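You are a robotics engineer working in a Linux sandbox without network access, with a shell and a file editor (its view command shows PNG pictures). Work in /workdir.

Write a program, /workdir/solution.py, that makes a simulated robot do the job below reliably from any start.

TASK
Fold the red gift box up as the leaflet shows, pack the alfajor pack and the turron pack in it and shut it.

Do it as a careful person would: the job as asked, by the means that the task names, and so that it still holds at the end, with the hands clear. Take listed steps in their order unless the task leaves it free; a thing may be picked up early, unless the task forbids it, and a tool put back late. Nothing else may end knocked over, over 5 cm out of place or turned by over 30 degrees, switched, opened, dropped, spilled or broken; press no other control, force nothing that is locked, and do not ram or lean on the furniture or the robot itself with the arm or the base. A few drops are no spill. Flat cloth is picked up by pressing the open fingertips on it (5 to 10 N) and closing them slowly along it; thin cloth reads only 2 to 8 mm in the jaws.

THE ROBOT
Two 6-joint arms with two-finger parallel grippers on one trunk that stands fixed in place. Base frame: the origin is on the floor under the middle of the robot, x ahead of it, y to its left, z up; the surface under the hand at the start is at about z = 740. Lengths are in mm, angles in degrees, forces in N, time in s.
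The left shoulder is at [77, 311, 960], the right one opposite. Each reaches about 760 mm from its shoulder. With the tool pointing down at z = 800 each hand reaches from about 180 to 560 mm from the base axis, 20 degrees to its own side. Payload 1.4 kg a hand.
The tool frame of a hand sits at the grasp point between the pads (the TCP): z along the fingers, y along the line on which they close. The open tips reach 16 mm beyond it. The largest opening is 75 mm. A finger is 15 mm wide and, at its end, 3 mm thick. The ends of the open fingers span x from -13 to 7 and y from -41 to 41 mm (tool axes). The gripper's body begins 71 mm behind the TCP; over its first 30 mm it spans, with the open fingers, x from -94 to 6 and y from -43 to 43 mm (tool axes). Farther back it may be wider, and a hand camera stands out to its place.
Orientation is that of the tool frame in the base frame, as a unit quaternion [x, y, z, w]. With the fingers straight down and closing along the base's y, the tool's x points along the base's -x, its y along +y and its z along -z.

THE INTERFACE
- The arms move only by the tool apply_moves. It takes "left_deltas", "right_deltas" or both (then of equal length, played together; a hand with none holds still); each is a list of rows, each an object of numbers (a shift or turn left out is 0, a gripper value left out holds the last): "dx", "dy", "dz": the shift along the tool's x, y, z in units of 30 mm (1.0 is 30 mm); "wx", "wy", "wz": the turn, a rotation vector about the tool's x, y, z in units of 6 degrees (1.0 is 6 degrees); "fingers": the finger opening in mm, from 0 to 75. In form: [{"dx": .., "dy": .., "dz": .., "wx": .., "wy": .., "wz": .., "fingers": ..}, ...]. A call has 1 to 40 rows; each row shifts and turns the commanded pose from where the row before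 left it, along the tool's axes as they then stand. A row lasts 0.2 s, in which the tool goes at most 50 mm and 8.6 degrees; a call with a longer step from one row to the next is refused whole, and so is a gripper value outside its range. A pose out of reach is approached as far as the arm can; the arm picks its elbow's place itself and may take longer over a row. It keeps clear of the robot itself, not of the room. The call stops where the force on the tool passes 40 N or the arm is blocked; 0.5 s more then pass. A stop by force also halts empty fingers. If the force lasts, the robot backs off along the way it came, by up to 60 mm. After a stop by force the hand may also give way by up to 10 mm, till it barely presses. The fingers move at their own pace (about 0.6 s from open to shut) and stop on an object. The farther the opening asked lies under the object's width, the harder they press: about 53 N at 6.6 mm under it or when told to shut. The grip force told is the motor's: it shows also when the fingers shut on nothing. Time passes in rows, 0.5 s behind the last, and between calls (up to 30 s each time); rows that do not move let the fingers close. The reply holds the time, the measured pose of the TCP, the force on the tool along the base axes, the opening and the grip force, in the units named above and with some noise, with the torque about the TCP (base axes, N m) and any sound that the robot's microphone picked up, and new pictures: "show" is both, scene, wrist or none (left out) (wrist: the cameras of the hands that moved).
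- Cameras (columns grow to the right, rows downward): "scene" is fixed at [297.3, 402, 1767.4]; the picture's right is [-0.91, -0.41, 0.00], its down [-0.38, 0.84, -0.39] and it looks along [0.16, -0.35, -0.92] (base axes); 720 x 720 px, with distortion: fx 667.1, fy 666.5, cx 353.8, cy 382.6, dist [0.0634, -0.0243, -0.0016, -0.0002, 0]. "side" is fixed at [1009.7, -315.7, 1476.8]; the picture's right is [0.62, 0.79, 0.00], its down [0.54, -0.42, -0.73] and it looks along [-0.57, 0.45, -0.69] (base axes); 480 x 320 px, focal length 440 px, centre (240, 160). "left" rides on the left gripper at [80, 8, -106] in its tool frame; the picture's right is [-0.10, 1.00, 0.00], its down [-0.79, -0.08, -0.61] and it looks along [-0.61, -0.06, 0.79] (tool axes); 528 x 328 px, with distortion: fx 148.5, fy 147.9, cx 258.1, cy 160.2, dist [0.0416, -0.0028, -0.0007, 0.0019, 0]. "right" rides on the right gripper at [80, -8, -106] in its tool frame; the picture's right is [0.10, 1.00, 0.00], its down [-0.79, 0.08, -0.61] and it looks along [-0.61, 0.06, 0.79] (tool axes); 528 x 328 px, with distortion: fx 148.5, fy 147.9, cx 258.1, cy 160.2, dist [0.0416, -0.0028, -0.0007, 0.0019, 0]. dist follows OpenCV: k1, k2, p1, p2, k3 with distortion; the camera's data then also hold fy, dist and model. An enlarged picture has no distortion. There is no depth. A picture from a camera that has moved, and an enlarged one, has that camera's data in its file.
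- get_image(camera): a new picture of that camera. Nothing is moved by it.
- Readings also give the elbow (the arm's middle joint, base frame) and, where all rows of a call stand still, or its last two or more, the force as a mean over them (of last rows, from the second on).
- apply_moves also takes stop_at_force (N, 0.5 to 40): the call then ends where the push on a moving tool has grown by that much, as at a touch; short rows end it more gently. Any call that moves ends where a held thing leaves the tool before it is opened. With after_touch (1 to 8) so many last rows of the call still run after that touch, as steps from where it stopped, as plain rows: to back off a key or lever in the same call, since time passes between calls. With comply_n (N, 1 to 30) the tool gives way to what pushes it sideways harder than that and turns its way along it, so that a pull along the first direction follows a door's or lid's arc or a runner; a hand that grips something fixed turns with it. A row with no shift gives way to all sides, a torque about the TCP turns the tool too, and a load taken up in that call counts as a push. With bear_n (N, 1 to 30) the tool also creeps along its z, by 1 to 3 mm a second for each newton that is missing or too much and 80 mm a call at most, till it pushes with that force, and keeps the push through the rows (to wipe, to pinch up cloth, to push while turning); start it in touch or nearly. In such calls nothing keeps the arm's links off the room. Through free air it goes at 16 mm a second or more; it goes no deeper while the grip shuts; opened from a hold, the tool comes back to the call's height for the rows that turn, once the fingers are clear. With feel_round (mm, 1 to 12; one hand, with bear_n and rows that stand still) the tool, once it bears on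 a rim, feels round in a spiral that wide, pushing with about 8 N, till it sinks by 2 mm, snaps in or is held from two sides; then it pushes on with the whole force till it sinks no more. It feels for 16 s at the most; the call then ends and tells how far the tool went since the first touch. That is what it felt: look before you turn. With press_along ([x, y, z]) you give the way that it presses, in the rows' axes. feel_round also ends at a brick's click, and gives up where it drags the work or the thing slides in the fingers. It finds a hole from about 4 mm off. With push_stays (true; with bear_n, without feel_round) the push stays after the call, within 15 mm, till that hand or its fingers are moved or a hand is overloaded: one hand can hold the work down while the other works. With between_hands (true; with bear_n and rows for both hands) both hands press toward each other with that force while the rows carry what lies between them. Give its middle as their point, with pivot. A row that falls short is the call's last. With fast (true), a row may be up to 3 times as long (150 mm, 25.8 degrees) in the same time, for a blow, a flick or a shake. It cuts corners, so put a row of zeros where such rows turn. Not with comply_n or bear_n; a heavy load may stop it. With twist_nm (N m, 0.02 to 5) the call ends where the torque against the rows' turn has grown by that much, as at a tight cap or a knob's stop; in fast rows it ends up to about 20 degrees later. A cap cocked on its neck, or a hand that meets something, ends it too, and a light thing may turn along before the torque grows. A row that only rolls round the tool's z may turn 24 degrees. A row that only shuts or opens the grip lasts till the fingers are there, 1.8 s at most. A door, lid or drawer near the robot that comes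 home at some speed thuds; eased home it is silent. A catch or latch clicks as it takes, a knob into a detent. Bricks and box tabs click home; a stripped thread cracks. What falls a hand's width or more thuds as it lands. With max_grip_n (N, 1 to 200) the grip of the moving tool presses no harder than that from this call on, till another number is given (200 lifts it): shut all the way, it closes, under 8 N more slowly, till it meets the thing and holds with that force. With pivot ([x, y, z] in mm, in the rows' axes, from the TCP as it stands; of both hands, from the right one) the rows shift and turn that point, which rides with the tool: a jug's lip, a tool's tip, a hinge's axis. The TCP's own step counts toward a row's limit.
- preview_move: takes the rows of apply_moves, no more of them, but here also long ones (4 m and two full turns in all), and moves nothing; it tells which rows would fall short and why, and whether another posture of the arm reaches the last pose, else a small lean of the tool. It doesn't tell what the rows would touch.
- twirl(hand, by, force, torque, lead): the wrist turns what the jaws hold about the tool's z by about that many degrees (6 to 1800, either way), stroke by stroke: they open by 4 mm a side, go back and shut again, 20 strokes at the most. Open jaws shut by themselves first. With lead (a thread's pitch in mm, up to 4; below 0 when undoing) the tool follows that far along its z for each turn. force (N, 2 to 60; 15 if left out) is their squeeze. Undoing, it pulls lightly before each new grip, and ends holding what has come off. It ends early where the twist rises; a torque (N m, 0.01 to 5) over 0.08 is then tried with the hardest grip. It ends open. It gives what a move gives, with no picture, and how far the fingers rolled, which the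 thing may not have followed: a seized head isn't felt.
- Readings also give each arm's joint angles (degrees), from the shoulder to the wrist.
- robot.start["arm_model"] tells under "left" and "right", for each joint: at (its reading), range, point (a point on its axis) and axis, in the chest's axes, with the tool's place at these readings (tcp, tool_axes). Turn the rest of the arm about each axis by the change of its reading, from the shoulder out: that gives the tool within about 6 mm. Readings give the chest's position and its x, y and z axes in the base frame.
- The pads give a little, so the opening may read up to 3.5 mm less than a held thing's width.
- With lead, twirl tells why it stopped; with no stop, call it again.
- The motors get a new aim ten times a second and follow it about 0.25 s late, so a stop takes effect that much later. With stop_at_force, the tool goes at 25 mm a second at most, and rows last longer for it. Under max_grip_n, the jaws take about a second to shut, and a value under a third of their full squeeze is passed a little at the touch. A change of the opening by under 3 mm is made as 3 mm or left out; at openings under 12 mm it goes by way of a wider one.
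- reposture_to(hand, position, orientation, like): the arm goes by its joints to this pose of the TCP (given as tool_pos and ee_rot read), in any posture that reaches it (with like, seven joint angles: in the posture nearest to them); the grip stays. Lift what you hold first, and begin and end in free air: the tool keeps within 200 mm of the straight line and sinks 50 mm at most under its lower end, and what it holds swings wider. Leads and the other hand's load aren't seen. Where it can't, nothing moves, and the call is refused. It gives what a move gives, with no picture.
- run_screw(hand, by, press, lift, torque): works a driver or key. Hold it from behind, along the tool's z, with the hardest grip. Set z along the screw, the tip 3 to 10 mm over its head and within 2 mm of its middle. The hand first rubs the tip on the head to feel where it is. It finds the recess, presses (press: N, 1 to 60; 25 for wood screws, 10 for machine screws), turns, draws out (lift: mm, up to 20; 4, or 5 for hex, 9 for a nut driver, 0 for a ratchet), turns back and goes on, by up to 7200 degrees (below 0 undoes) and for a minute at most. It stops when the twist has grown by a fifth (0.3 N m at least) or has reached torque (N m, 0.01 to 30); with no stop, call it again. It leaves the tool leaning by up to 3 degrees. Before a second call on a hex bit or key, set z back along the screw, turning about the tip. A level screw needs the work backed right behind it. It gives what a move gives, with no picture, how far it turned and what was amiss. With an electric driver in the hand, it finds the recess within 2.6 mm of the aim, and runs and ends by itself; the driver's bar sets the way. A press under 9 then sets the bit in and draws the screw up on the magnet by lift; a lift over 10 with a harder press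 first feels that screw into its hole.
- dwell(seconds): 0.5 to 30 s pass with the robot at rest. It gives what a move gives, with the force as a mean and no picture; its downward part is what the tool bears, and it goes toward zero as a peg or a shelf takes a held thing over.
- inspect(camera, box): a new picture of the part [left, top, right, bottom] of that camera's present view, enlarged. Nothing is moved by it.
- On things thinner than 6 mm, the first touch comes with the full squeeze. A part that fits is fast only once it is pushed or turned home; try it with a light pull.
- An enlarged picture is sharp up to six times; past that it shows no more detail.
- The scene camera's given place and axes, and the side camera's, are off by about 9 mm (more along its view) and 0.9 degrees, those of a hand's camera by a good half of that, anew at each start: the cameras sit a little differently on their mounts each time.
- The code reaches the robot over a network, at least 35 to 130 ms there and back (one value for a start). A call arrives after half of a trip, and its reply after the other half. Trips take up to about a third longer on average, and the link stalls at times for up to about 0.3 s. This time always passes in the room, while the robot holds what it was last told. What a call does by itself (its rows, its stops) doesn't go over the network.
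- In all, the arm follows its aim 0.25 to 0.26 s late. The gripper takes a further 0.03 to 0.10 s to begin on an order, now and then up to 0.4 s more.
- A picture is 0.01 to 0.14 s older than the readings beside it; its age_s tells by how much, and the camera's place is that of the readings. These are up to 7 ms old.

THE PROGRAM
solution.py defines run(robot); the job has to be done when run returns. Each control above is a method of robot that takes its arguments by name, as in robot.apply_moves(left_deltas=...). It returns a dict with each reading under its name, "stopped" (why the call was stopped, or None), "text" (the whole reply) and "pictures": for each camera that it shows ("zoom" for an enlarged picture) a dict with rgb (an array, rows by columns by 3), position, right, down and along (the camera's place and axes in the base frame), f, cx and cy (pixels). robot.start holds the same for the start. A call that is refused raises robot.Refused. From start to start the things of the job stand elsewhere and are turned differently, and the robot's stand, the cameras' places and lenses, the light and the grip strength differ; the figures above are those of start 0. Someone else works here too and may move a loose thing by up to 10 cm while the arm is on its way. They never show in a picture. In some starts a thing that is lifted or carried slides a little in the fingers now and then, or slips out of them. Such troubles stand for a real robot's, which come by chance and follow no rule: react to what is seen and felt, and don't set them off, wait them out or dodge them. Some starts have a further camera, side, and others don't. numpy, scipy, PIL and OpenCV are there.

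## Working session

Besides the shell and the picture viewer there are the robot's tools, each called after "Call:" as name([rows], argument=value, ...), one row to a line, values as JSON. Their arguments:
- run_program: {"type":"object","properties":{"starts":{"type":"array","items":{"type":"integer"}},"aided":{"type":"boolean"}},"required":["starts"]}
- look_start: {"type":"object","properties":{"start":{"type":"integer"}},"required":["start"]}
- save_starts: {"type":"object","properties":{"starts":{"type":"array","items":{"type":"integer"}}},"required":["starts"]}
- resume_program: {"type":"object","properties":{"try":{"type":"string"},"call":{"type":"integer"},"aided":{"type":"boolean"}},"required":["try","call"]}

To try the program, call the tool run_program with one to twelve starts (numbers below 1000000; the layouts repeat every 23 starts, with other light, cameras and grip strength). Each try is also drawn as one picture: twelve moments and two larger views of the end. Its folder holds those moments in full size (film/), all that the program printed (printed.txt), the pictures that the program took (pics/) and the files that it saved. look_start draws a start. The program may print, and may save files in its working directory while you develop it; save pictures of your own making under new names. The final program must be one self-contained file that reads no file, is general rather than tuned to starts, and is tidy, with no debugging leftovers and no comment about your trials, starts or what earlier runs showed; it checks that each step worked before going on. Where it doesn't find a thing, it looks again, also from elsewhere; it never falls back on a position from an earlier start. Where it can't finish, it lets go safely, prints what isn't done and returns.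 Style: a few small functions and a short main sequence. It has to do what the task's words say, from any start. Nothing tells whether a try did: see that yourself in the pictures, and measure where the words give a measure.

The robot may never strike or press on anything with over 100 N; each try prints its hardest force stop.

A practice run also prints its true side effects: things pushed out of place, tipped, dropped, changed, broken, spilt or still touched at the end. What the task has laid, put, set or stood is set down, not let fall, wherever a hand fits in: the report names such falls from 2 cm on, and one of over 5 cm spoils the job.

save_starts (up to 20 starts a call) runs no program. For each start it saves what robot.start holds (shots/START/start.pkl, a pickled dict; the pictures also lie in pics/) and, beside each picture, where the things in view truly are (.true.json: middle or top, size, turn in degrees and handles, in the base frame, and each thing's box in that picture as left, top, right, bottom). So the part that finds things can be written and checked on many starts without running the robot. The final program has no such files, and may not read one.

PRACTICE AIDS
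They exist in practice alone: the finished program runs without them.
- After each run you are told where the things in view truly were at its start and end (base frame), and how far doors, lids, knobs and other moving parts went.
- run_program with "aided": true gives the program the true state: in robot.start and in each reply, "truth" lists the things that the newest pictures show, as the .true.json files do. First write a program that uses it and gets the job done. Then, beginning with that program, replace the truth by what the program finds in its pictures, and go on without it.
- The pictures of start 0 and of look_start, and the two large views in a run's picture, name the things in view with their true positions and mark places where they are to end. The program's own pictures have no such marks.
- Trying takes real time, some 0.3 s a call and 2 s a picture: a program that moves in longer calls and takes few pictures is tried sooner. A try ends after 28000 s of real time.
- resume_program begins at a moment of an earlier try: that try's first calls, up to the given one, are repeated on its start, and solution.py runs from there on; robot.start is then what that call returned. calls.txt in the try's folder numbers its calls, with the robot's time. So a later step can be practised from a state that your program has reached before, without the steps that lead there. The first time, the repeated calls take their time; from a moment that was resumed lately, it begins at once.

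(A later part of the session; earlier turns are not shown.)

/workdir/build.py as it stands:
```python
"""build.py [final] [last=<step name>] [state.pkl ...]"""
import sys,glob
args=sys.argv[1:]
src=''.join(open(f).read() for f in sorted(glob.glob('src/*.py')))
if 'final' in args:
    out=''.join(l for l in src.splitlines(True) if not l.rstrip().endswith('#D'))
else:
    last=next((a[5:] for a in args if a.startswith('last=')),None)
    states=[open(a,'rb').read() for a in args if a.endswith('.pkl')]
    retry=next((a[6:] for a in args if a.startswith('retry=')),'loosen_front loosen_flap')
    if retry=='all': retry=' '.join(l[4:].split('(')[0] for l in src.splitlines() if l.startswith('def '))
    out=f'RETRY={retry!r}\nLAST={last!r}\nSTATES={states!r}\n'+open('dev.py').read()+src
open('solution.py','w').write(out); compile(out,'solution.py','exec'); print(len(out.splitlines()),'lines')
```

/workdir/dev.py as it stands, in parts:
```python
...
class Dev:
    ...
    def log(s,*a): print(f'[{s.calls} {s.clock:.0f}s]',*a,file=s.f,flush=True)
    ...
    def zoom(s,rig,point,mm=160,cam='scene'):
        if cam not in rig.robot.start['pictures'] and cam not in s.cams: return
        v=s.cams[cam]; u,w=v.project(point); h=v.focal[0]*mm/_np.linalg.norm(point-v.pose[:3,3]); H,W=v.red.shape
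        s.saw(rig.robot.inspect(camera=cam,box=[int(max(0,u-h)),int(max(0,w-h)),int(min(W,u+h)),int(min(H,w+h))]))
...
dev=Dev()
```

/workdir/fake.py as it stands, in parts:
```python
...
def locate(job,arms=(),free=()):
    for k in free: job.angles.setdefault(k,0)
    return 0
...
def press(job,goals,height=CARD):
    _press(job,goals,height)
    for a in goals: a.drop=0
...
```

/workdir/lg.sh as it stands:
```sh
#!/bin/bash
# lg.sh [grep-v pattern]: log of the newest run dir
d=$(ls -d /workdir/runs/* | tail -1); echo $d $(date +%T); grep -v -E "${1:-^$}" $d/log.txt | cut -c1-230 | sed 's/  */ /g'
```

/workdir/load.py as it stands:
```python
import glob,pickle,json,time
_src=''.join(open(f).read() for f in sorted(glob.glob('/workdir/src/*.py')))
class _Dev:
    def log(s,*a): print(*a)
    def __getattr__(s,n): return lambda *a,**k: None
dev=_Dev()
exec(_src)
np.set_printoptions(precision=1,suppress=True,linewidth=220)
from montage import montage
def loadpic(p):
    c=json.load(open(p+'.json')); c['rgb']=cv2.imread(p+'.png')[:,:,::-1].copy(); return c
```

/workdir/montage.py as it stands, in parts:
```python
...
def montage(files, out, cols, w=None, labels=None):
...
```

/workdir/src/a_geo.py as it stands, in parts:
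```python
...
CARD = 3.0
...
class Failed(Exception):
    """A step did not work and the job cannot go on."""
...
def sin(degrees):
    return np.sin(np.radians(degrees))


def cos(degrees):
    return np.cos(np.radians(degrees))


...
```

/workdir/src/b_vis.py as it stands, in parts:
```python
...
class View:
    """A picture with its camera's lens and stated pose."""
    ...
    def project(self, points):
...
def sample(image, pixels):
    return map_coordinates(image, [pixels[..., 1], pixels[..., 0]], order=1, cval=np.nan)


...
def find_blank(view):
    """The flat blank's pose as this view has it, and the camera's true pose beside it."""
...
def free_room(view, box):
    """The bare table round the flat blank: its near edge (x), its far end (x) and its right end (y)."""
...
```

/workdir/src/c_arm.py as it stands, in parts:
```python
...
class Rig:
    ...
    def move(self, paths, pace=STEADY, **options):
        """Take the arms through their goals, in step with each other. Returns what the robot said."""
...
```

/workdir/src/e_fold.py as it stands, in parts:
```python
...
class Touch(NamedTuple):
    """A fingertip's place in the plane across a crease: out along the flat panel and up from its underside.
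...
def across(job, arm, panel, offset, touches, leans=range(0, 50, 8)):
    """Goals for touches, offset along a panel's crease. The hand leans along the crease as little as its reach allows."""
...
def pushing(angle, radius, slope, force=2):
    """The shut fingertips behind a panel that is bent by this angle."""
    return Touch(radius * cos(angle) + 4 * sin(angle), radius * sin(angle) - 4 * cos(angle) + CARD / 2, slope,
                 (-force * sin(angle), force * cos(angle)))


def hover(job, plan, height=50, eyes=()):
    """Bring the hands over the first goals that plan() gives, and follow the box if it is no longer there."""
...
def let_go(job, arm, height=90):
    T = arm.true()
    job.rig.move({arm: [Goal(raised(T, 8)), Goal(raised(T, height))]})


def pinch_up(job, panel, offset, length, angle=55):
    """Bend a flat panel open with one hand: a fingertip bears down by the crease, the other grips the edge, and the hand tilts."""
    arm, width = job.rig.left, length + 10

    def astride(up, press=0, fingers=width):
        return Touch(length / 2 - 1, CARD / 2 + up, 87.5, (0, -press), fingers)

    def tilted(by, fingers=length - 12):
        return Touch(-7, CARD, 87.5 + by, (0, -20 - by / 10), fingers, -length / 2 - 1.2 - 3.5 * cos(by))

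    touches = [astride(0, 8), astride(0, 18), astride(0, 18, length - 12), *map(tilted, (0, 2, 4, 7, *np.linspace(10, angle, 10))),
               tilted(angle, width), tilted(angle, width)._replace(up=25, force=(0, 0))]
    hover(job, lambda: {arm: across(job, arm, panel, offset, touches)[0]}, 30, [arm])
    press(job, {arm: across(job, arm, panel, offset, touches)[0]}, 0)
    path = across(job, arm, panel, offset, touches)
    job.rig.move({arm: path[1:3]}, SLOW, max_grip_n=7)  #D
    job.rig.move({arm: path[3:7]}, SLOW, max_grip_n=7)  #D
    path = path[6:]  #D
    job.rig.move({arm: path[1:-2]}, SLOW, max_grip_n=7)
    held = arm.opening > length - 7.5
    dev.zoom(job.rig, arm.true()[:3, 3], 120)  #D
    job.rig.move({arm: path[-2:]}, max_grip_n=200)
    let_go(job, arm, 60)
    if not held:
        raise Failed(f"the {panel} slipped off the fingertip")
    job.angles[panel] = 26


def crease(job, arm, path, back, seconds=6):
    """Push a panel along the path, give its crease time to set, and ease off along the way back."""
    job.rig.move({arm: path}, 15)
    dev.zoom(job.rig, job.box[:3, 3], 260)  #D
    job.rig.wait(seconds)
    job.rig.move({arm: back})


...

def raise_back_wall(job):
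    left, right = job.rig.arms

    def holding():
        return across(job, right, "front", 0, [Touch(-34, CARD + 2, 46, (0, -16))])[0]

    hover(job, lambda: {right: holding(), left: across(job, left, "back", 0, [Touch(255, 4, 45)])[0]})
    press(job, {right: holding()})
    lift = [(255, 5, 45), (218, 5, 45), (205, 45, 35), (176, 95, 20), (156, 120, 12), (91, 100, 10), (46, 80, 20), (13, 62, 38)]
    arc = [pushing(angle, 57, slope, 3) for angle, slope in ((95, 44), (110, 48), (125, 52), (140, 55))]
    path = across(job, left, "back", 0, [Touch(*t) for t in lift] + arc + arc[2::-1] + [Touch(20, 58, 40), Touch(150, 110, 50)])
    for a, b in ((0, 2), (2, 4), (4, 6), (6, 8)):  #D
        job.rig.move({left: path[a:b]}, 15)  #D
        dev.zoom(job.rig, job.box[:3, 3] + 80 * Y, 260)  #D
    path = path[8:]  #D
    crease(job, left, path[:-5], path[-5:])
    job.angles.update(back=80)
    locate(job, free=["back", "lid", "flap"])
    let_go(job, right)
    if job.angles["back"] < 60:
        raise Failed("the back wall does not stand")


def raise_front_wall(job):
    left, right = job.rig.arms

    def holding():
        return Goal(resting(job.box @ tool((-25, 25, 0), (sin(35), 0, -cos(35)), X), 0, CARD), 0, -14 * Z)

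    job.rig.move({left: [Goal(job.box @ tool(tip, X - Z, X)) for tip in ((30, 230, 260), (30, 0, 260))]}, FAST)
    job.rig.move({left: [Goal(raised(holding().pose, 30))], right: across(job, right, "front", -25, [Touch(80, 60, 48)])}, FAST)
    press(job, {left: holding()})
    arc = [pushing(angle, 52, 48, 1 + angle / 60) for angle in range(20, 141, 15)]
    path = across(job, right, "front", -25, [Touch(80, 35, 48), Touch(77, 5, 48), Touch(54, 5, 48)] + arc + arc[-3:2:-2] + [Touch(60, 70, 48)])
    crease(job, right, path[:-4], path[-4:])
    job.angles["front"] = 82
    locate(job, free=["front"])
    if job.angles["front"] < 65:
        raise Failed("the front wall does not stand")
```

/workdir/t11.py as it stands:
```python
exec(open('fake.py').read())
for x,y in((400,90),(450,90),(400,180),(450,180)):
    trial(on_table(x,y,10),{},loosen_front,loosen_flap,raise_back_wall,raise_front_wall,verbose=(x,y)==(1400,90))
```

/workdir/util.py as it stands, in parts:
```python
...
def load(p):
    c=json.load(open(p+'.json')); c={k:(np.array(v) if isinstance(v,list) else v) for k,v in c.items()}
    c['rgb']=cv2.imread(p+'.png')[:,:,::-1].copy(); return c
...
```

```bash
cd /workdir; ./lg.sh; ls runs/025_start6/pics/*zoom.png | tail -8; cat montage.py
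```

```text
/workdir/runs/025_start6 21:14:57
[53 0s] === state before loosen_front call 53
[54 68s] R tip [ 234.2 -479.9 964.3] off [ 4.2 0.1 -0.7] F [ 1. -1.4 -0.8] w 0.0
[55 70s] L tip [378.4 3.7 773. ] off [-2.2 4.1 1.5] F [-1.2 2.2 -0.2] w 75.1
[56 70s] scene fit [396.1 92.5] 5.8 [205, 205] {}
[57 70s] hand fit [392.9 91.9] 5.8 111 {}
[58 71s] L tip [376.8 2.4 748.8] off [-0.3 3. 1.3] F [0.2 1. 0. ] w 75.1
[59 72s] L tip [376.9 3. 740.4] off [-0.3 3.6 -1.1] F [-0.4 2.7 7.5] w 74.8
[59 72s] drop left 0.4
[60 78s] L tip [378.3 0.4 742.8] off [1.1 1. 1.3] F [ 1.8 -1.5 20.4] w 73.4
[61 80s] L tip [379.4 -0.2 747.9] off [ 2.3 -1. 2. ] F [ 3. -1.2 25.4] w 72.8
[62 84s] L tip [374.8 18.1 767.1] off [-0.7 2.1 -4.3] F [ 0.8 1.1 19.4] w 53.0
[63 84s] truth ([403.0, 106.0, 742.0], 8.0, 0) {'front wall': 15.6}
[64 86s] L tip [375.9 15.3 792.4] off [ 0.4 -0.8 -0.9] F [-0.2 -0.1 -0.9] w 74.8
[65 87s] L tip [374.8 16.2 851.9] off [-1.3 1. -0.7] F [0.6 0.1 0.6] w 74.8
[65 87s] FAILED loosen_front the front slipped off the fingertip
[66 88s] L tip [373.7 16.7 851.5] off [-0.9 0.4 -0.2] F [ 0.2 -0.4 -0.3] w 74.8
[66 88s] R tip [ 234.4 -479.9 964.1] off [ 1.5 -0.1 -0. ] F [-0.9 0.2 -0.3] w 15.0
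[67 89s] L tip [370.1 65.3 886.6] off [ 1.1 1.1 -1.3] F [ 0.9 0.4 -0.5] w 74.8
[68 91s] L tip [227.2 483.8 963.8] off [-2.8 3.8 -1.2] F [1.2 0.8 1. ] w 74.8
[69 92s] R tip [ 235.4 -478.8 992.2] off [ 0.7 0.9 -1.9] F [ 0.2 0.9 -0.4] w 15.0
[70 93s] R tip [ 230.9 -479.8 964. ] off [ 0.9 0.2 -1. ] F [ 0.9 -0.4 0.2] w 15.0
[71 94s] R tip [ 230.5 -479. 963.5] off [ 0.5 1. -1.5] F [ 0. 0.6 -0.1] w 15.0
[72 96s] L tip [377. 1.1 774.3] off [-0.2 1.8 2.8] F [0. 0. 0.9] w 74.8
[73 96s] truth ([401.0, 110.0, 742.0], 8.0, 0) {'front wall': 15.6}
[73 96s] scene fit [393.7 99.5] 5.4 [208, 208] {}
[74 96s] truth ([401.0, 110.0, 742.0], 8.0, 0) {'front wall': 15.6}
[74 96s] hand fit [394.8 98.1] 6.1 95 {}
[75 98s] L tip [379.6 6.3 750.3] off [0. 0.8 2.8] F [ 0.6 -0.3 0.2] w 74.8
[76 99s] L tip [380.4 6.1 741.8] off [0.9 0.6 0.3] F [0.9 0. 8.8] w 74.8
[76 99s] drop left 0.8
[77 105s] L tip [380.3 4.5 742.6] off [ 0.8 -1. 1.1] F [ 1.9 -2.4 19.9] w 65.3
[78 106s] L tip [381.1 5.1 747. ] off [ 1.7 -1.8 1.1] F [ 1.7 -1.2 23.9] w 64.6
[79 110s] L tip [377.5 21.2 768.9] off [-0.3 -0.9 -2.4] F [ 1.1 -1. 18.5] w 58.5
[80 110s] truth ([401.0, 109.0, 741.0], 8.0, 0) {'front wall': 71.9}
[81 112s] L tip [376.4 23.1 792.6] off [-1.4 1. -0.7] F [ 0.6 -0.3 -1.4] w 75.1
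[82 114s] L tip [374.2 22.9 851.1] off [-2.1 -0.1 -1.8] F [-1.3 -0.4 -1.4] w 75.1
[82 114s] === state before loosen_flap call 82
[83 115s] L tip [366.1 363.7 772.2] off [-0.5 0.4 0.7] F [-0.7 -0.4 0.2] w 67.0
[84 115s] scene fit [392. 103.8] 5.4 [242, 242] {}
[85 115s] hand fit [391.8 105.3] 5.4 106 {}
[86 117s] L tip [365.8 370.8 747.6] off [-1.1 -0. 0.1] F [-1.3 1.1 -0.7] w 67.0
[87 118s] L tip [367. 371.3 744.3] off [0.1 0.4 2.8] F [ 0.8 -2.3 16.6] w 66.6
[87 118s] drop left 3.7
[88 123s] L tip [367.9 373.9 741.1] off [ 1.1 3. -0.4] F [ 2.5 0.7 19.3] w 59.8
[89 125s] L tip [367.7 373.4 745. ] off [ 0.7 3.9 -0.6] F [ 1.1 2.1 23.1] w 59.5
[90 129s] L tip [366.6 359.5 766. ] off [-1.7 3.8 -2.3] F [-0.6 1.9 17.6] w 55.4
[91 129s] truth ([399.0, 115.0, 742.0], 8.0, 0) {'tuck flap': 54.7}
[92 130s] L tip [369.5 355.7 789.7] off [ 1.2 0. -0.6] F [ 1.9 -0.1 -0.5] w 67.3
[93 132s] L tip [368.5 355.6 848.5] off [-0.5 -0.3 -1.3] F [-0.3 -0.3 -0.8] w 67.3
[93 132s] === state before raise_back_wall call 93
[94 134s] R tip [393.2 81. 792.4] off [-1. 0.5 -2.6] F [-1.6 -0.7 0.4] w 0.0
[94 134s] L tip [360.8 419.2 791.2] off [-1.6 1.2 -2.8] F [ 0.3 -0.3 0.6] w 0.0
[95 134s] truth ([399.0, 110.0, 742.0], 7.0, 0) {'tuck flap': 23.3, 'front wall': 34.0}
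[95 134s] scene fit [392.3 99.6] 5.2 [224, 223] {}
[96 136s] R tip [393.6 73.7 748.7] off [-1. -1. -2.3] F [-0.9 0. -0.1] w 0.0
[97 137s] R tip [393.2 75.6 745.3] off [-1.4 0.9 0.3] F [ 0.4 -1.9 17. ] w 0.0
[97 137s] drop right -2.3
[98 140s] L tip [367.3 379. 744.9] off [-0. 3.5 -1.8] F [-0.7 2.8 0.3] w 0.0
[99 140s] truth ([399.0, 110.0, 741.0], 7.0, 0) {'tuck flap': 26.2, 'front wall': 31.4}
[100 142s] L tip [370.4 337.7 830.5] off [-0.7 4.1 -5.3] F [-0.4 1.8 -1.3] w 0.0
[101 142s] truth ([399.0, 110.0, 741.0], 7.0, 0) {'tuck flap': 31.1, 'lid': 11.7, 'back wall': 15.4, 'front wall': 31.3}
[102 144s] L tip [379.8 252. 838.8] off [ 1. 3. -1.6] F [ 1.7 3.1 -0.1] w 0.0
[103 144s] truth ([400.0, 110.0, 741.0], 7.0, 0) {'tuck flap': 23.9, 'lid': 51.3, 'back wall': 18.1, 'front wall': 31.3}
[104 147s] L tip [388.5 174.7 801. ] off [ 2.6 3.4 -2.5] F [0. 3.1 0.1] w 0.0
[105 147s] truth ([400.0, 110.0, 741.0], 7.0, 0) {'tuck flap': 23.7, 'lid': 124.0, 'back wall': 15.9, 'front wall': 31.2}
[106 149s] L tip [395.2 118.4 787.2] off [4.5 1. 4. ] F [-2.6 7.5 11.3] w 0.0
[107 149s] truth ([400.0, 109.0, 741.0], 7.0, 0) {'tuck flap': -12.5, 'lid': 139.3, 'left lid wing': -6.2, 'right lid wing': -6.3, 'back wall': 39.0, 'front wall': 26.6}
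[109 158s] L tip [372.4 307.5 850.7] off [-1.1 -0.2 -1.2] F [ 0.2 -0.6 -1.4] w 0.0
[110 158s] truth ([399.0, 112.0, 741.0], 7.0, 0) {'tuck flap': -2.6, 'lid': 82.9, 'left lid wing': -1.3, 'right lid wing': -1.3, 'back wall': 14.6, 'front wall': 26.7}
[110 158s] scene fit [393.1 99.5] 5.6 [139, 136] {'back': 49, 'lid': 41, 'flap': 29}
[111 160s] R tip [389.2 68.3 827.8] off [-0.9 0.9 -1.4] F [1.4 0. 0.2] w 0.0
[111 160s] FAILED raise_back_wall the back wall does not stand
runs/025_start6/pics/077_zoom.png
runs/025_start6/pics/098_zoom.png
runs/025_start6/pics/110_zoom.png
runs/025_start6/pics/119_zoom.png
runs/025_start6/pics/122_zoom.png
runs/025_start6/pics/124_zoom.png
runs/025_start6/pics/126_zoom.png
runs/025_start6/pics/128_zoom.png
import sys, cv2, numpy as np
def montage(files, out, cols, w=None, labels=None):
    ims=[cv2.imread(f) if isinstance(f,str) else f for f in files]
    if w: ims=[cv2.resize(i,(w,int(i.shape[0]*w/i.shape[1])),interpolation=cv2.INTER_AREA if w<i.shape[1] else cv2.INTER_CUBIC) for i in ims]
    H=max(i.shape[0] for i in ims); W=max(i.shape[1] for i in ims)
    rows=(len(ims)+cols-1)//cols
    M=np.zeros((rows*H,cols*W,3),np.uint8)
    for k,i in enumerate(ims):
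        i=i.copy()
        if labels: cv2.putText(i,str(labels[k]),(4,16),0,0.5,(0,255,255),1)
        M[k//cols*H:k//cols*H+i.shape[0],k%cols*W:k%cols*W+i.shape[1]]=i
    cv2.imwrite(out,M)
if __name__=='__main__':
    out,cols,w=sys.argv[1],int(sys.argv[2]),int(sys.argv[3])
    montage(sys.argv[4:],out,cols,w,[f.split('/')[-1][:-4] for f in sys.argv[4:]])
```

```bash
cd /workdir; python3 - <<'E'
p='src/e_fold.py'; s=open(p).read()
s=s.replace("touches = [astride(0, 8), astride(0, 18), astride(0, 18, length - 12), *map(tilted,","touches = [astride(0, 6), astride(0, 6, length - 12), astride(0, 18, length - 12), *map(tilted,")
i=s.index("def raise_back_wall("); j=s.index("def raise_front_wall(")
s=s[:i]+'''def raise_back_wall(job):
    """The right hand holds the floor down. The left swings the lid up taut by its flap, then pushes the wall itself over."""
    left, right = job.rig.arms

    def holding():
        return across(job, right, "front", 0, [Touch(-34, CARD + 2, 46, (0, -16))])[0]

    def by_flap(angle, pull=0, fingers=0, depth=33):
        slope = max(38, angle - 14)
        return Touch(180 * cos(angle) + depth * cos(slope), 180 * sin(angle) + depth * sin(slope) + CARD / 2, slope,
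                     (pull * cos(angle), pull * sin(angle)), fingers)

    swing = [by_flap(0, 0, 44, 70), by_flap(0, 0, 44), by_flap(0), *(by_flap(a, 4.5) for a in range(5, 106, 10))]
    swing += [by_flap(90, 2), by_flap(75, 1), by_flap(62), by_flap(62, 0, 40), by_flap(60, 0, 40, 80)]
    hover(job, lambda: {right: holding(), left: across(job, left, "back", 0, swing)[0]})
    press(job, {right: holding()})
    path = across(job, left, "back", 0, swing)
    job.rig.move({left: path[:3]})
    if left.opening < 0.3:
        dev.log("empty?")  #D
    for a, b in ((3, 7), (7, 11)):  #D
        job.rig.move({left: path[a:b]})  #D
        dev.zoom(job.rig, job.box[:3, 3] + 80 * Y, 260)  #D
    crease(job, left, path[11:-5], path[-5:], 2)
    dev.zoom(job.rig, job.box[:3, 3] + 80 * Y, 260)  #D
    under = [Touch(215, 165, 35), Touch(150, 85, 15), Touch(60, 40, 14)]
    arc = [pushing(angle, 55, slope, 3) for angle, slope in ((50, 14), (65, 20), (80, 32), (95, 44), (110, 48), (125, 52), (140, 55))]
    path = across(job, left, "back", 0, under + arc + arc[-2:2:-1] + [Touch(20, 58, 40), Touch(150, 110, 50)])
    job.rig.move({left: path[:3]})
    dev.zoom(job.rig, job.box[:3, 3] + 80 * Y, 260)  #D
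    crease(job, left, path[3:-5], path[-5:])
    job.angles.update(back=80, flap=0)
    locate(job, free=["back", "lid", "flap"])
    let_go(job, right)
    if job.angles["back"] < 60:
        raise Failed("the back wall does not stand")


'''+s[j:]
open(p,'w').write(s)
E
python3 t11.py; python3 build.py runs/021_start6/state_loosen_front.pkl
```

```text
[400.  90.] room,wristx,gripx,wristgap,gripgap,bodyz [ 12.2 258.9 149.6 209.2  23.2   5.5] at [ 1  1  1 35 35 20] t=77
[450.  90.] room,wristx,gripx,wristgap,gripgap,bodyz [ 12.2 258.9 149.6 209.3  23.1   2.7] at [ 1  1  1 35 35 20] t=77
[400. 180.] room,wristx,gripx,wristgap,gripgap,bodyz [  5.7 258.9 149.6 209.5  22.9  -1.2] at [18  1  1 35 35 20] t=75
[450. 180.] room,wristx,gripx,wristgap,gripgap,bodyz [  5.7 258.9 149.6 198.5  21.2  -2.3] at [18  1  1 35 35 20] t=76
901 lines
```

Call:
resume_program(try="021_start6", call=52, aided=true)

```text
start 6: the program ran to its end; ended at 181 s after 71 calls; force stops 0; side effects: sweet box is still touched; picture: runs/026_start6/film.png
truly, at the start (base frame, mm): red gift box middle [442.0, 113.0, 741.0], turned -122.0 degrees; alfajor pack middle [537.0, -306.0, 758.0], turned 93.0 degrees; red gift box inside top [445.0, 111.0, 743.0], turned -122.0 degrees; turron pack middle [447.0, -311.0, 758.0], turned 93.0 degrees; red gift box left front ear middle [427.0, 260.0, 741.0], turned to -0.0 degrees (shut 90.0, open 0.0); sweets board middle [492.0, -308.0, 744.0], turned 93.0 degrees; red gift box front wall middle [365.0, 161.0, 741.0], turned to 0.0 degrees (shut 90.0, open 0.0); red gift box left inner wall middle [546.0, 281.0, 741.0], turned to 0.0 degrees (shut 90.0, open 0.0); red gift box left wall top middle [528.0, 251.0,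 741.0], turned to 0.0 degrees (shut 90.0, open 0.0); red gift box left outer wall middle [509.0, 220.0, 741.0], turned to -0.0 degrees (shut 90.0, open 0.0)
truly, at the end (base frame, mm): red gift box middle [398.0, 121.0, 741.0], turned 8.0 degrees; alfajor pack middle [537.0, -306.0, 758.0], turned 93.0 degrees; red gift box inside top [398.0, 125.0, 743.0], turned 8.0 degrees; turron pack middle [447.0, -311.0, 758.0], turned 93.0 degrees; red gift box back wall middle [390.0, 187.0, 773.0], turned to 76.8 degrees (shut 90.0, open 0.0); red gift box front wall middle [408.0, 52.0, 772.0], turned to 69.5 degrees (shut 90.0, open 0.0); red gift box left back ear middle [274.0, 172.0, 772.0], turned to -0.9 degrees (shut 90.0, open 0.0); red gift box left outer wall middle [274.0, 105.0, 742.0], turned to 0.0 degrees (shut 90.0, open 0.0); red gift box left front ear middle [293.0, 37.0, 771.0], turned to 0.1 degrees (shut 90.0, open 0.0); red gift box lid middle [387.0, 208.0, 861.0], turned to -0.5 degrees (shut 90.0, open 0.0); red gift box left wall top middle [238.0, 100.0, 742.0], turned to -0.0 degrees (shut 90.0, open 0.0); red gift box left lid wing middle [282.0, 194.0, 861.0], turned to 0.3 degrees (shut 90.0, open 0.0); red gift box right back ear middle [505.0, 203.0, 772.0], turned to -0.9 degrees (shut 90.0, open 0.0); red gift box right front ear middle [523.0, 68.0, 771.0], turned to -0.0 degrees (shut 90.0, open 0.0); red gift box left inner wall middle [203.0, 95.0, 741.0], turned to -0.1 degrees (shut 90.0, open 0.0); red gift box right outer wall middle [523.0, 138.0, 742.0], turned to 0.0 degrees (shut 90.0, open 0.0)
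truly, parts that move: red gift box left front ear turns from 90 (shut) to 0 (open) degrees: -0 at the start, -0 to 0.1 on the way, 0.1 at the end; red gift box front wall turns from 90 (shut) to 0 (open) degrees: 0 at the start, 0 to 117.8 on the way, 69.5 at the end; red gift box left inner wall turns from 90 (shut) to 0 (open) degrees: 0 at the start, -0.1 to 0 on the way, -0.1 at the end; red gift box left wall top turns from 90 (shut) to 0 (open) degrees: 0 at the start, 0 to 0 on the way, -0 at the end; red gift box left outer wall turns from 90 (shut) to 0 (open) degrees: -0 at the start, -0 to 1.1 on the way, 0 at the end; red gift box right front ear turns from 90 (shut) to 0 (open) degrees: -0 at the start, -0 to -0 on the way, -0 at the end; red gift box tuck flap turns from 90 (shut) to 0 (open) degrees: -0 at the start, -13.5 to 55.3 on the way, -1.2 at the end; red gift box right outer wall turns from 90 (shut) to 0 (open) degrees: 0.1 at the start, 0 to 0.8 on the way, 0 at the end
```

```bash
cd /workdir; ./lg.sh 'scene fit.*\{\}|hand fit' | tail -n +4; ls runs/026_start6/pics/*zoom.png | tail -8 | xargs python3 montage.py v/m.png 4 380
```

```text
[55 70s] L tip [378.3 3.2 772.8] off [-2.3 3.7 1.3] F [-1.2 2.1 -0.6] w 75.1
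[58 71s] L tip [376.9 3.6 749.2] off [-0.6 3.6 1.7] F [-0.1 1.1 0.2] w 75.1
[59 72s] L tip [377.5 3.1 740.6] off [ 0. 3.1 -0.9] F [1. 1.5 6.1] w 74.8
[59 72s] drop left 0.6
[60 73s] L tip [378.7 -0.7 742.9] off [ 1.3 -0.7 1.4] F [ 2.1 -2.5 20. ] w 67.7
[61 75s] L tip [380.2 -0.2 747.8] off [ 2.9 -1.6 1.9] F [ 3. -1.5 24.5] w 67.7
[62 79s] L tip [375. 17.7 767.4] off [-0.8 1.1 -3.9] F [ 1. -0.4 18.3] w 54.1
[63 79s] truth ([403.0, 106.0, 742.0], 8.0, 0) {'front wall': 5.2}
[64 81s] L tip [374.9 17.1 792.2] off [-0.8 0.4 -1.2] F [-0.7 0.1 -0.7] w 75.1
[65 82s] L tip [375.6 17.4 851.5] off [ 0.4 0.4 -1. ] F [1.2 0. 0.3] w 75.1
[65 82s] FAILED loosen_front the front slipped off the fingertip
[66 83s] L tip [375.3 17.8 851.3] off [0.1 0.4 0. ] F [-0.3 -0.3 0.2] w 75.1
[66 83s] R tip [ 234.2 -478.6 963.9] off [ 1.2 1.2 -0.2] F [-0.7 0.6 0.1] w 15.0
[67 84s] L tip [370.8 65.7 886.4] off [ 0.5 0.5 -1.4] F [-0.1 0. 0.1] w 75.1
[68 86s] L tip [231.7 482.6 962. ] off [ 1.7 2.6 -3. ] F [0.6 1.9 0.7] w 75.1
[69 87s] R tip [ 235.3 -477.9 993.9] off [ 0.8 0.7 -0.1] F [-1.5 -0.2 0. ] w 15.0
[70 88s] R tip [ 231.3 -478.8 964.6] off [ 1.3 1.2 -0.4] F [ 0.8 -0.4 0.1] w 15.0
[71 89s] R tip [ 230.8 -479. 964.3] off [ 0.8 1. -0.7] F [ 0.1 -0.4 -0.7] w 15.0
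[72 91s] L tip [373.6 -1.4 770.7] off [-3.8 -1.4 -0.8] F [-0.8 0.2 0.8] w 75.1
[73 91s] truth ([401.0, 111.0, 742.0], 8.0, 0) {'front wall': 5.2}
[74 91s] truth ([401.0, 111.0, 742.0], 8.0, 0) {'front wall': 5.2}
[75 93s] L tip [376.7 6. 746.8] off [-1.9 -0.5 -0.7] F [-0.2 -0.7 -0.2] w 75.1
[76 94s] L tip [376.7 6.4 741.4] off [-1.9 -0.1 -0.1] F [-0.2 1.2 8.5] w 74.8
[76 94s] drop left 0.3
[77 100s] L tip [379.4 5.3 743.1] off [ 0.8 -1.3 1.6] F [ 3. -2.1 22.3] w 62.6
[78 101s] L tip [379.4 5. 747.5] off [ 0.9 -2.9 1.6] F [ 2.1 -1.8 22.4] w 62.6
[79 106s] L tip [374.1 22.8 770. ] off [-2.7 -0.4 -1.3] F [ 2.5 -1.2 17.3] w 60.9
[80 106s] truth ([401.0, 111.0, 741.0], 8.0, 0) {'front wall': 61.5}
[81 108s] L tip [376.2 24.3 793.2] off [-0.7 1.1 -0.1] F [ 0.6 -0.5 -0.4] w 75.1
[82 109s] L tip [374.9 25.1 852.3] off [-1.2 0.8 -0.9] F [-0.3 -0.6 -0.1] w 75.1
[82 109s] === state before loosen_flap call 82
[83 111s] L tip [366. 367.7 770.8] off [-0.3 3.3 -0.7] F [-2.2 0. -0.4] w 67.0
[86 113s] L tip [365.5 376.9 747.7] off [-0.2 1.4 0.2] F [-0.3 -1. 0.5] w 67.0
[87 114s] L tip [366.6 377.1 744.8] off [0.9 1.5 3.3] F [ 1.4 -1.8 13.3] w 66.6
[87 114s] drop left 3.7
[88 115s] L tip [366.3 378.8 741. ] off [ 0.6 3.2 -0.5] F [ 0.8 1.2 16.3] w 57.5
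[89 116s] L tip [367.4 378.9 744.9] off [ 1.5 4.7 -0.7] F [ 2. 1.9 19.7] w 57.1
[90 120s] L tip [365.7 364.9 766.5] off [-1.6 4.5 -1.8] F [-1. 3.2 18.3] w 54.4
[91 120s] truth ([399.0, 120.0, 742.0], 8.0, 0) {'tuck flap': 55.3}
[92 122s] L tip [365.2 362.9 788.8] off [-2.1 2.5 -1.5] F [ 0.7 -0.3 -0.3] w 67.7
[93 123s] L tip [362.6 363.5 846.9] off [-2.4 0.6 -2. ] F [ 0.1 0.3 -0.3] w 67.7
[93 123s] === state before raise_back_wall call 93
[94 126s] R tip [394. 85.5 795.5] off [-0.5 0.2 0.5] F [1. 1.1 0.1] w 0.0
[94 126s] L tip [362.1 402.6 836.6] off [-1. -0.3 1. ] F [-0.7 -0.8 1. ] w 44.5
[95 126s] truth ([400.0, 115.0, 742.0], 8.0, 0) {'tuck flap': 23.6, 'front wall': 28.8}
[96 127s] R tip [394.6 80.2 751.4] off [-0.6 0.5 0.4] F [0.4 0.2 1.1] w 0.0
[97 129s] R tip [393.3 81. 744.9] off [-1.9 1.3 -0.1] F [-0.2 -0.9 16. ] w 0.0
[97 129s] drop right -2.8
[98 132s] L tip [365.5 366.4 763.9] off [-1.3 -1.9 1. ] F [-1.1 -0.6 0.4] w 2.0
[99 134s] L tip [369.7 340.6 862.4] off [-0.3 4.7 -3.7] F [ 1.4 -0.3 -4.2] w 2.0
[100 134s] truth ([399.0, 118.0, 746.0], 8.0, 5) {'tuck flap': 5.0, 'lid': 7.1, 'back wall': 21.9, 'front wall': 28.8}
[101 136s] L tip [378.9 229.7 943.7] off [-1.9 4.1 -2. ] F [ 0.2 0.6 -3.1] w 2.0
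[102 136s] truth ([398.0, 119.0, 745.0], 9.0, 3) {'tuck flap': -13.5, 'lid': 7.6, 'back wall': 65.0, 'front wall': 28.8}
[103 138s] L tip [389.4 123.1 949. ] off [-2.3 6.7 -1. ] F [ 1.9 3.7 -3.9] w 2.0
[104 138s] truth ([398.0, 120.0, 745.0], 9.0, 3) {'tuck flap': -12.8, 'lid': 6.4, 'back wall': 95.6, 'left outer wall': 1.1, 'front wall': 28.8}
[106 144s] L tip [371.7 309. 953.7] off [-1. 0.8 -2.4] F [-1.1 -0.5 -0.6] w 40.1
[107 144s] truth ([398.0, 122.0, 741.0], 8.0, 0) {'tuck flap': -1.2, 'back wall': 45.0, 'front wall': 28.8}
[108 148s] L tip [379. 224.7 779.5] off [-2.1 1.7 -1.1] F [-0.4 -0.3 1. ] w 0.0
[109 148s] truth ([398.0, 122.0, 741.0], 8.0, 0) {'tuck flap': -1.2, 'back wall': 45.0, 'front wall': 28.8}
[110 151s] L tip [389.3 128.8 780.7] off [-1.6 4.8 -1.2] F [-1.4 4.4 3.3] w 0.0
[111 151s] truth ([398.0, 121.0, 741.0], 8.0, 0) {'tuck flap': -1.2, 'back wall': 137.3, 'left back ear': -4.3, 'right back ear': -4.3, 'front wall': 28.8}
[113 161s] L tip [369.3 313.9 851.1] off [-3. 1.4 -0.8] F [-0.1 0.3 0. ] w 0.0
[114 161s] truth ([398.0, 121.0, 741.0], 8.0, 0) {'tuck flap': -1.2, 'back wall': 76.8, 'front wall': 28.8}
[114 161s] scene fit [392.7 109.1] 5.7 [183, 205] {'back': 75, 'lid': 2, 'flap': -3}
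[115 163s] R tip [389.8 82.9 827.4] off [-2.6 0.7 -2.4] F [-1.6 0.5 -1.2] w 0.0
[115 163s] === state before raise_front_wall call 115
[116 165s] L tip [419. 114.7 997.3] off [-3.5 2.6 -2.7] F [-2.2 0.7 -1. ] w 0.0
[117 166s] L tip [363.5 132.3 775.4] off [-1.9 0.8 -1. ] F [-0.3 -0.4 0.7] w 0.0
[117 166s] R tip [382.6 -31.2 799. ] off [ 0.9 0.5 -1. ] F [ 1. 0.3 -1. ] w 0.0
[118 167s] L tip [362.8 132.8 752.3] off [-2.5 1.4 -0.1] F [ 0.1 -0.6 0.4] w 0.0
[119 168s] L tip [361.4 133.1 744. ] off [-4. 1.6 -2.4] F [-1.6 -0.5 14.9] w 0.0
[119 168s] drop left 1.3
[120 172s] R tip [369.7 69.2 781.7] off [-1.4 -5.1 -4.7] F [-0.2 -4.2 0.8] w 0.0
[121 172s] truth ([398.0, 121.0, 741.0], 8.0, 0) {'back wall': 76.8, 'front wall': 117.5}
[123 181s] R tip [381.2 -12.3 807.6] off [ 1.5 -0.5 -2.4] F [ 0.5 0.6 -0.1] w 0.0
[124 181s] truth ([398.0, 121.0, 741.0], 8.0, 0) {'back wall': 76.8, 'front wall': 69.5}
[124 181s] scene fit [392.9 109.7] 5.5 [207, 207] {'front': 70}
[124 181s] === state before end call 124
```

View /workdir/v/m.png

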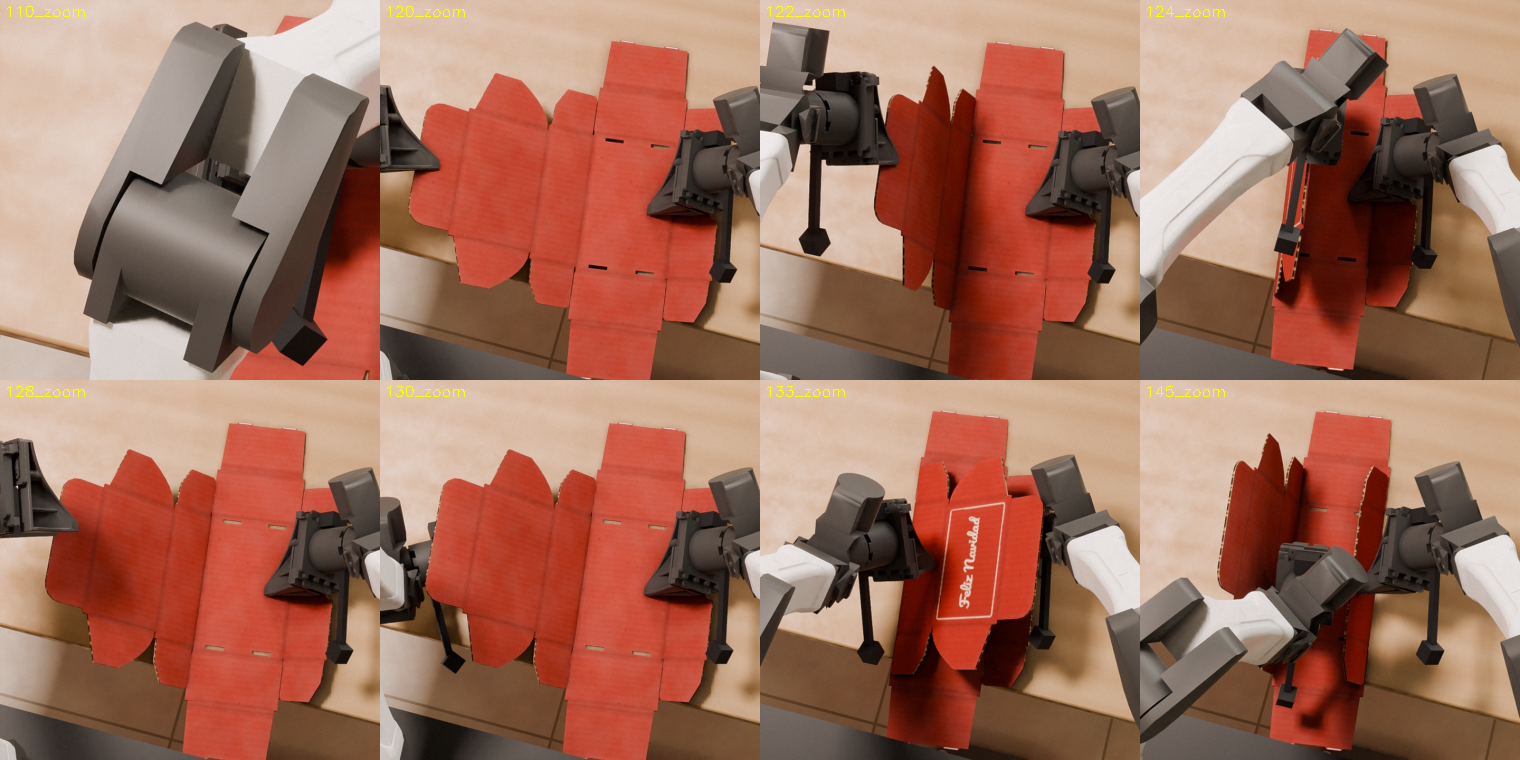

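```bash
cd /workdir
cat > t13.py <<'E'
exec(open('load.py').read())
ims=[]
for s in range(23):
    v=View(pickle.load(open(f'shots/{s}/start.pkl','rb'))['pictures']['scene'])
    box,v.pose=find_blank(v)
    P=np.stack(np.meshgrid(np.arange(950,100,-4.),np.arange(800,-500,-4.),indexing='ij'),-1)
    px=v.project(np.dstack([P,np.full(P.shape[:2],740)]))
    im=np.nan_to_num(np.dstack([sample(v.rgb[...,c],px) for c in(2,1,0)])).astype(np.uint8).copy()
    near,far,right=free_room(v,box)
    for y in(0,300,600): cv2.line(im,((800-y)//4,0),((800-y)//4,8),(0,255,0),1)
    cv2.rectangle(im,(int((800-520)/4),int((950-far)/4)),(int((800-right)/4),int((950-near)/4)),(255,255,0),1)
    ims.append(im); print(s,near,far,right,end=' | ')
montage(ims,'v/m.png',5,None,list(range(23)))
E
python3 t13.py
```

```text
0 168.0 768.0 -132.0 | 1 188.0 512.0 -116.0 | 2 372.0 812.0 -20.0 | 3 416.0 748.0 36.0 | 4 408.0 760.0 44.0 | 5 308.0 716.0 0.0 | 6 260.0 764.0 -260.0 | 7 280.0 892.0 -124.0 | 8 272.0 776.0 -192.0 | 9 396.0 748.0 -112.0 | 10 216.0 736.0 -68.0 | 11 360.0 648.0 -116.0 | 12 164.0 768.0 60.0 | 13 296.0 664.0 -108.0 | 14 168.0 680.0 -52.0 | 15 208.0 712.0 16.0 | 16 280.0 792.0 -160.0 | 17 296.0 508.0 -20.0 | 18 272.0 748.0 -156.0 | 19 336.0 724.0 -144.0 | 20 304.0 756.0 -56.0 | 21 428.0 824.0 -72.0 | 22 300.0 632.0 -148.0 | 
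```

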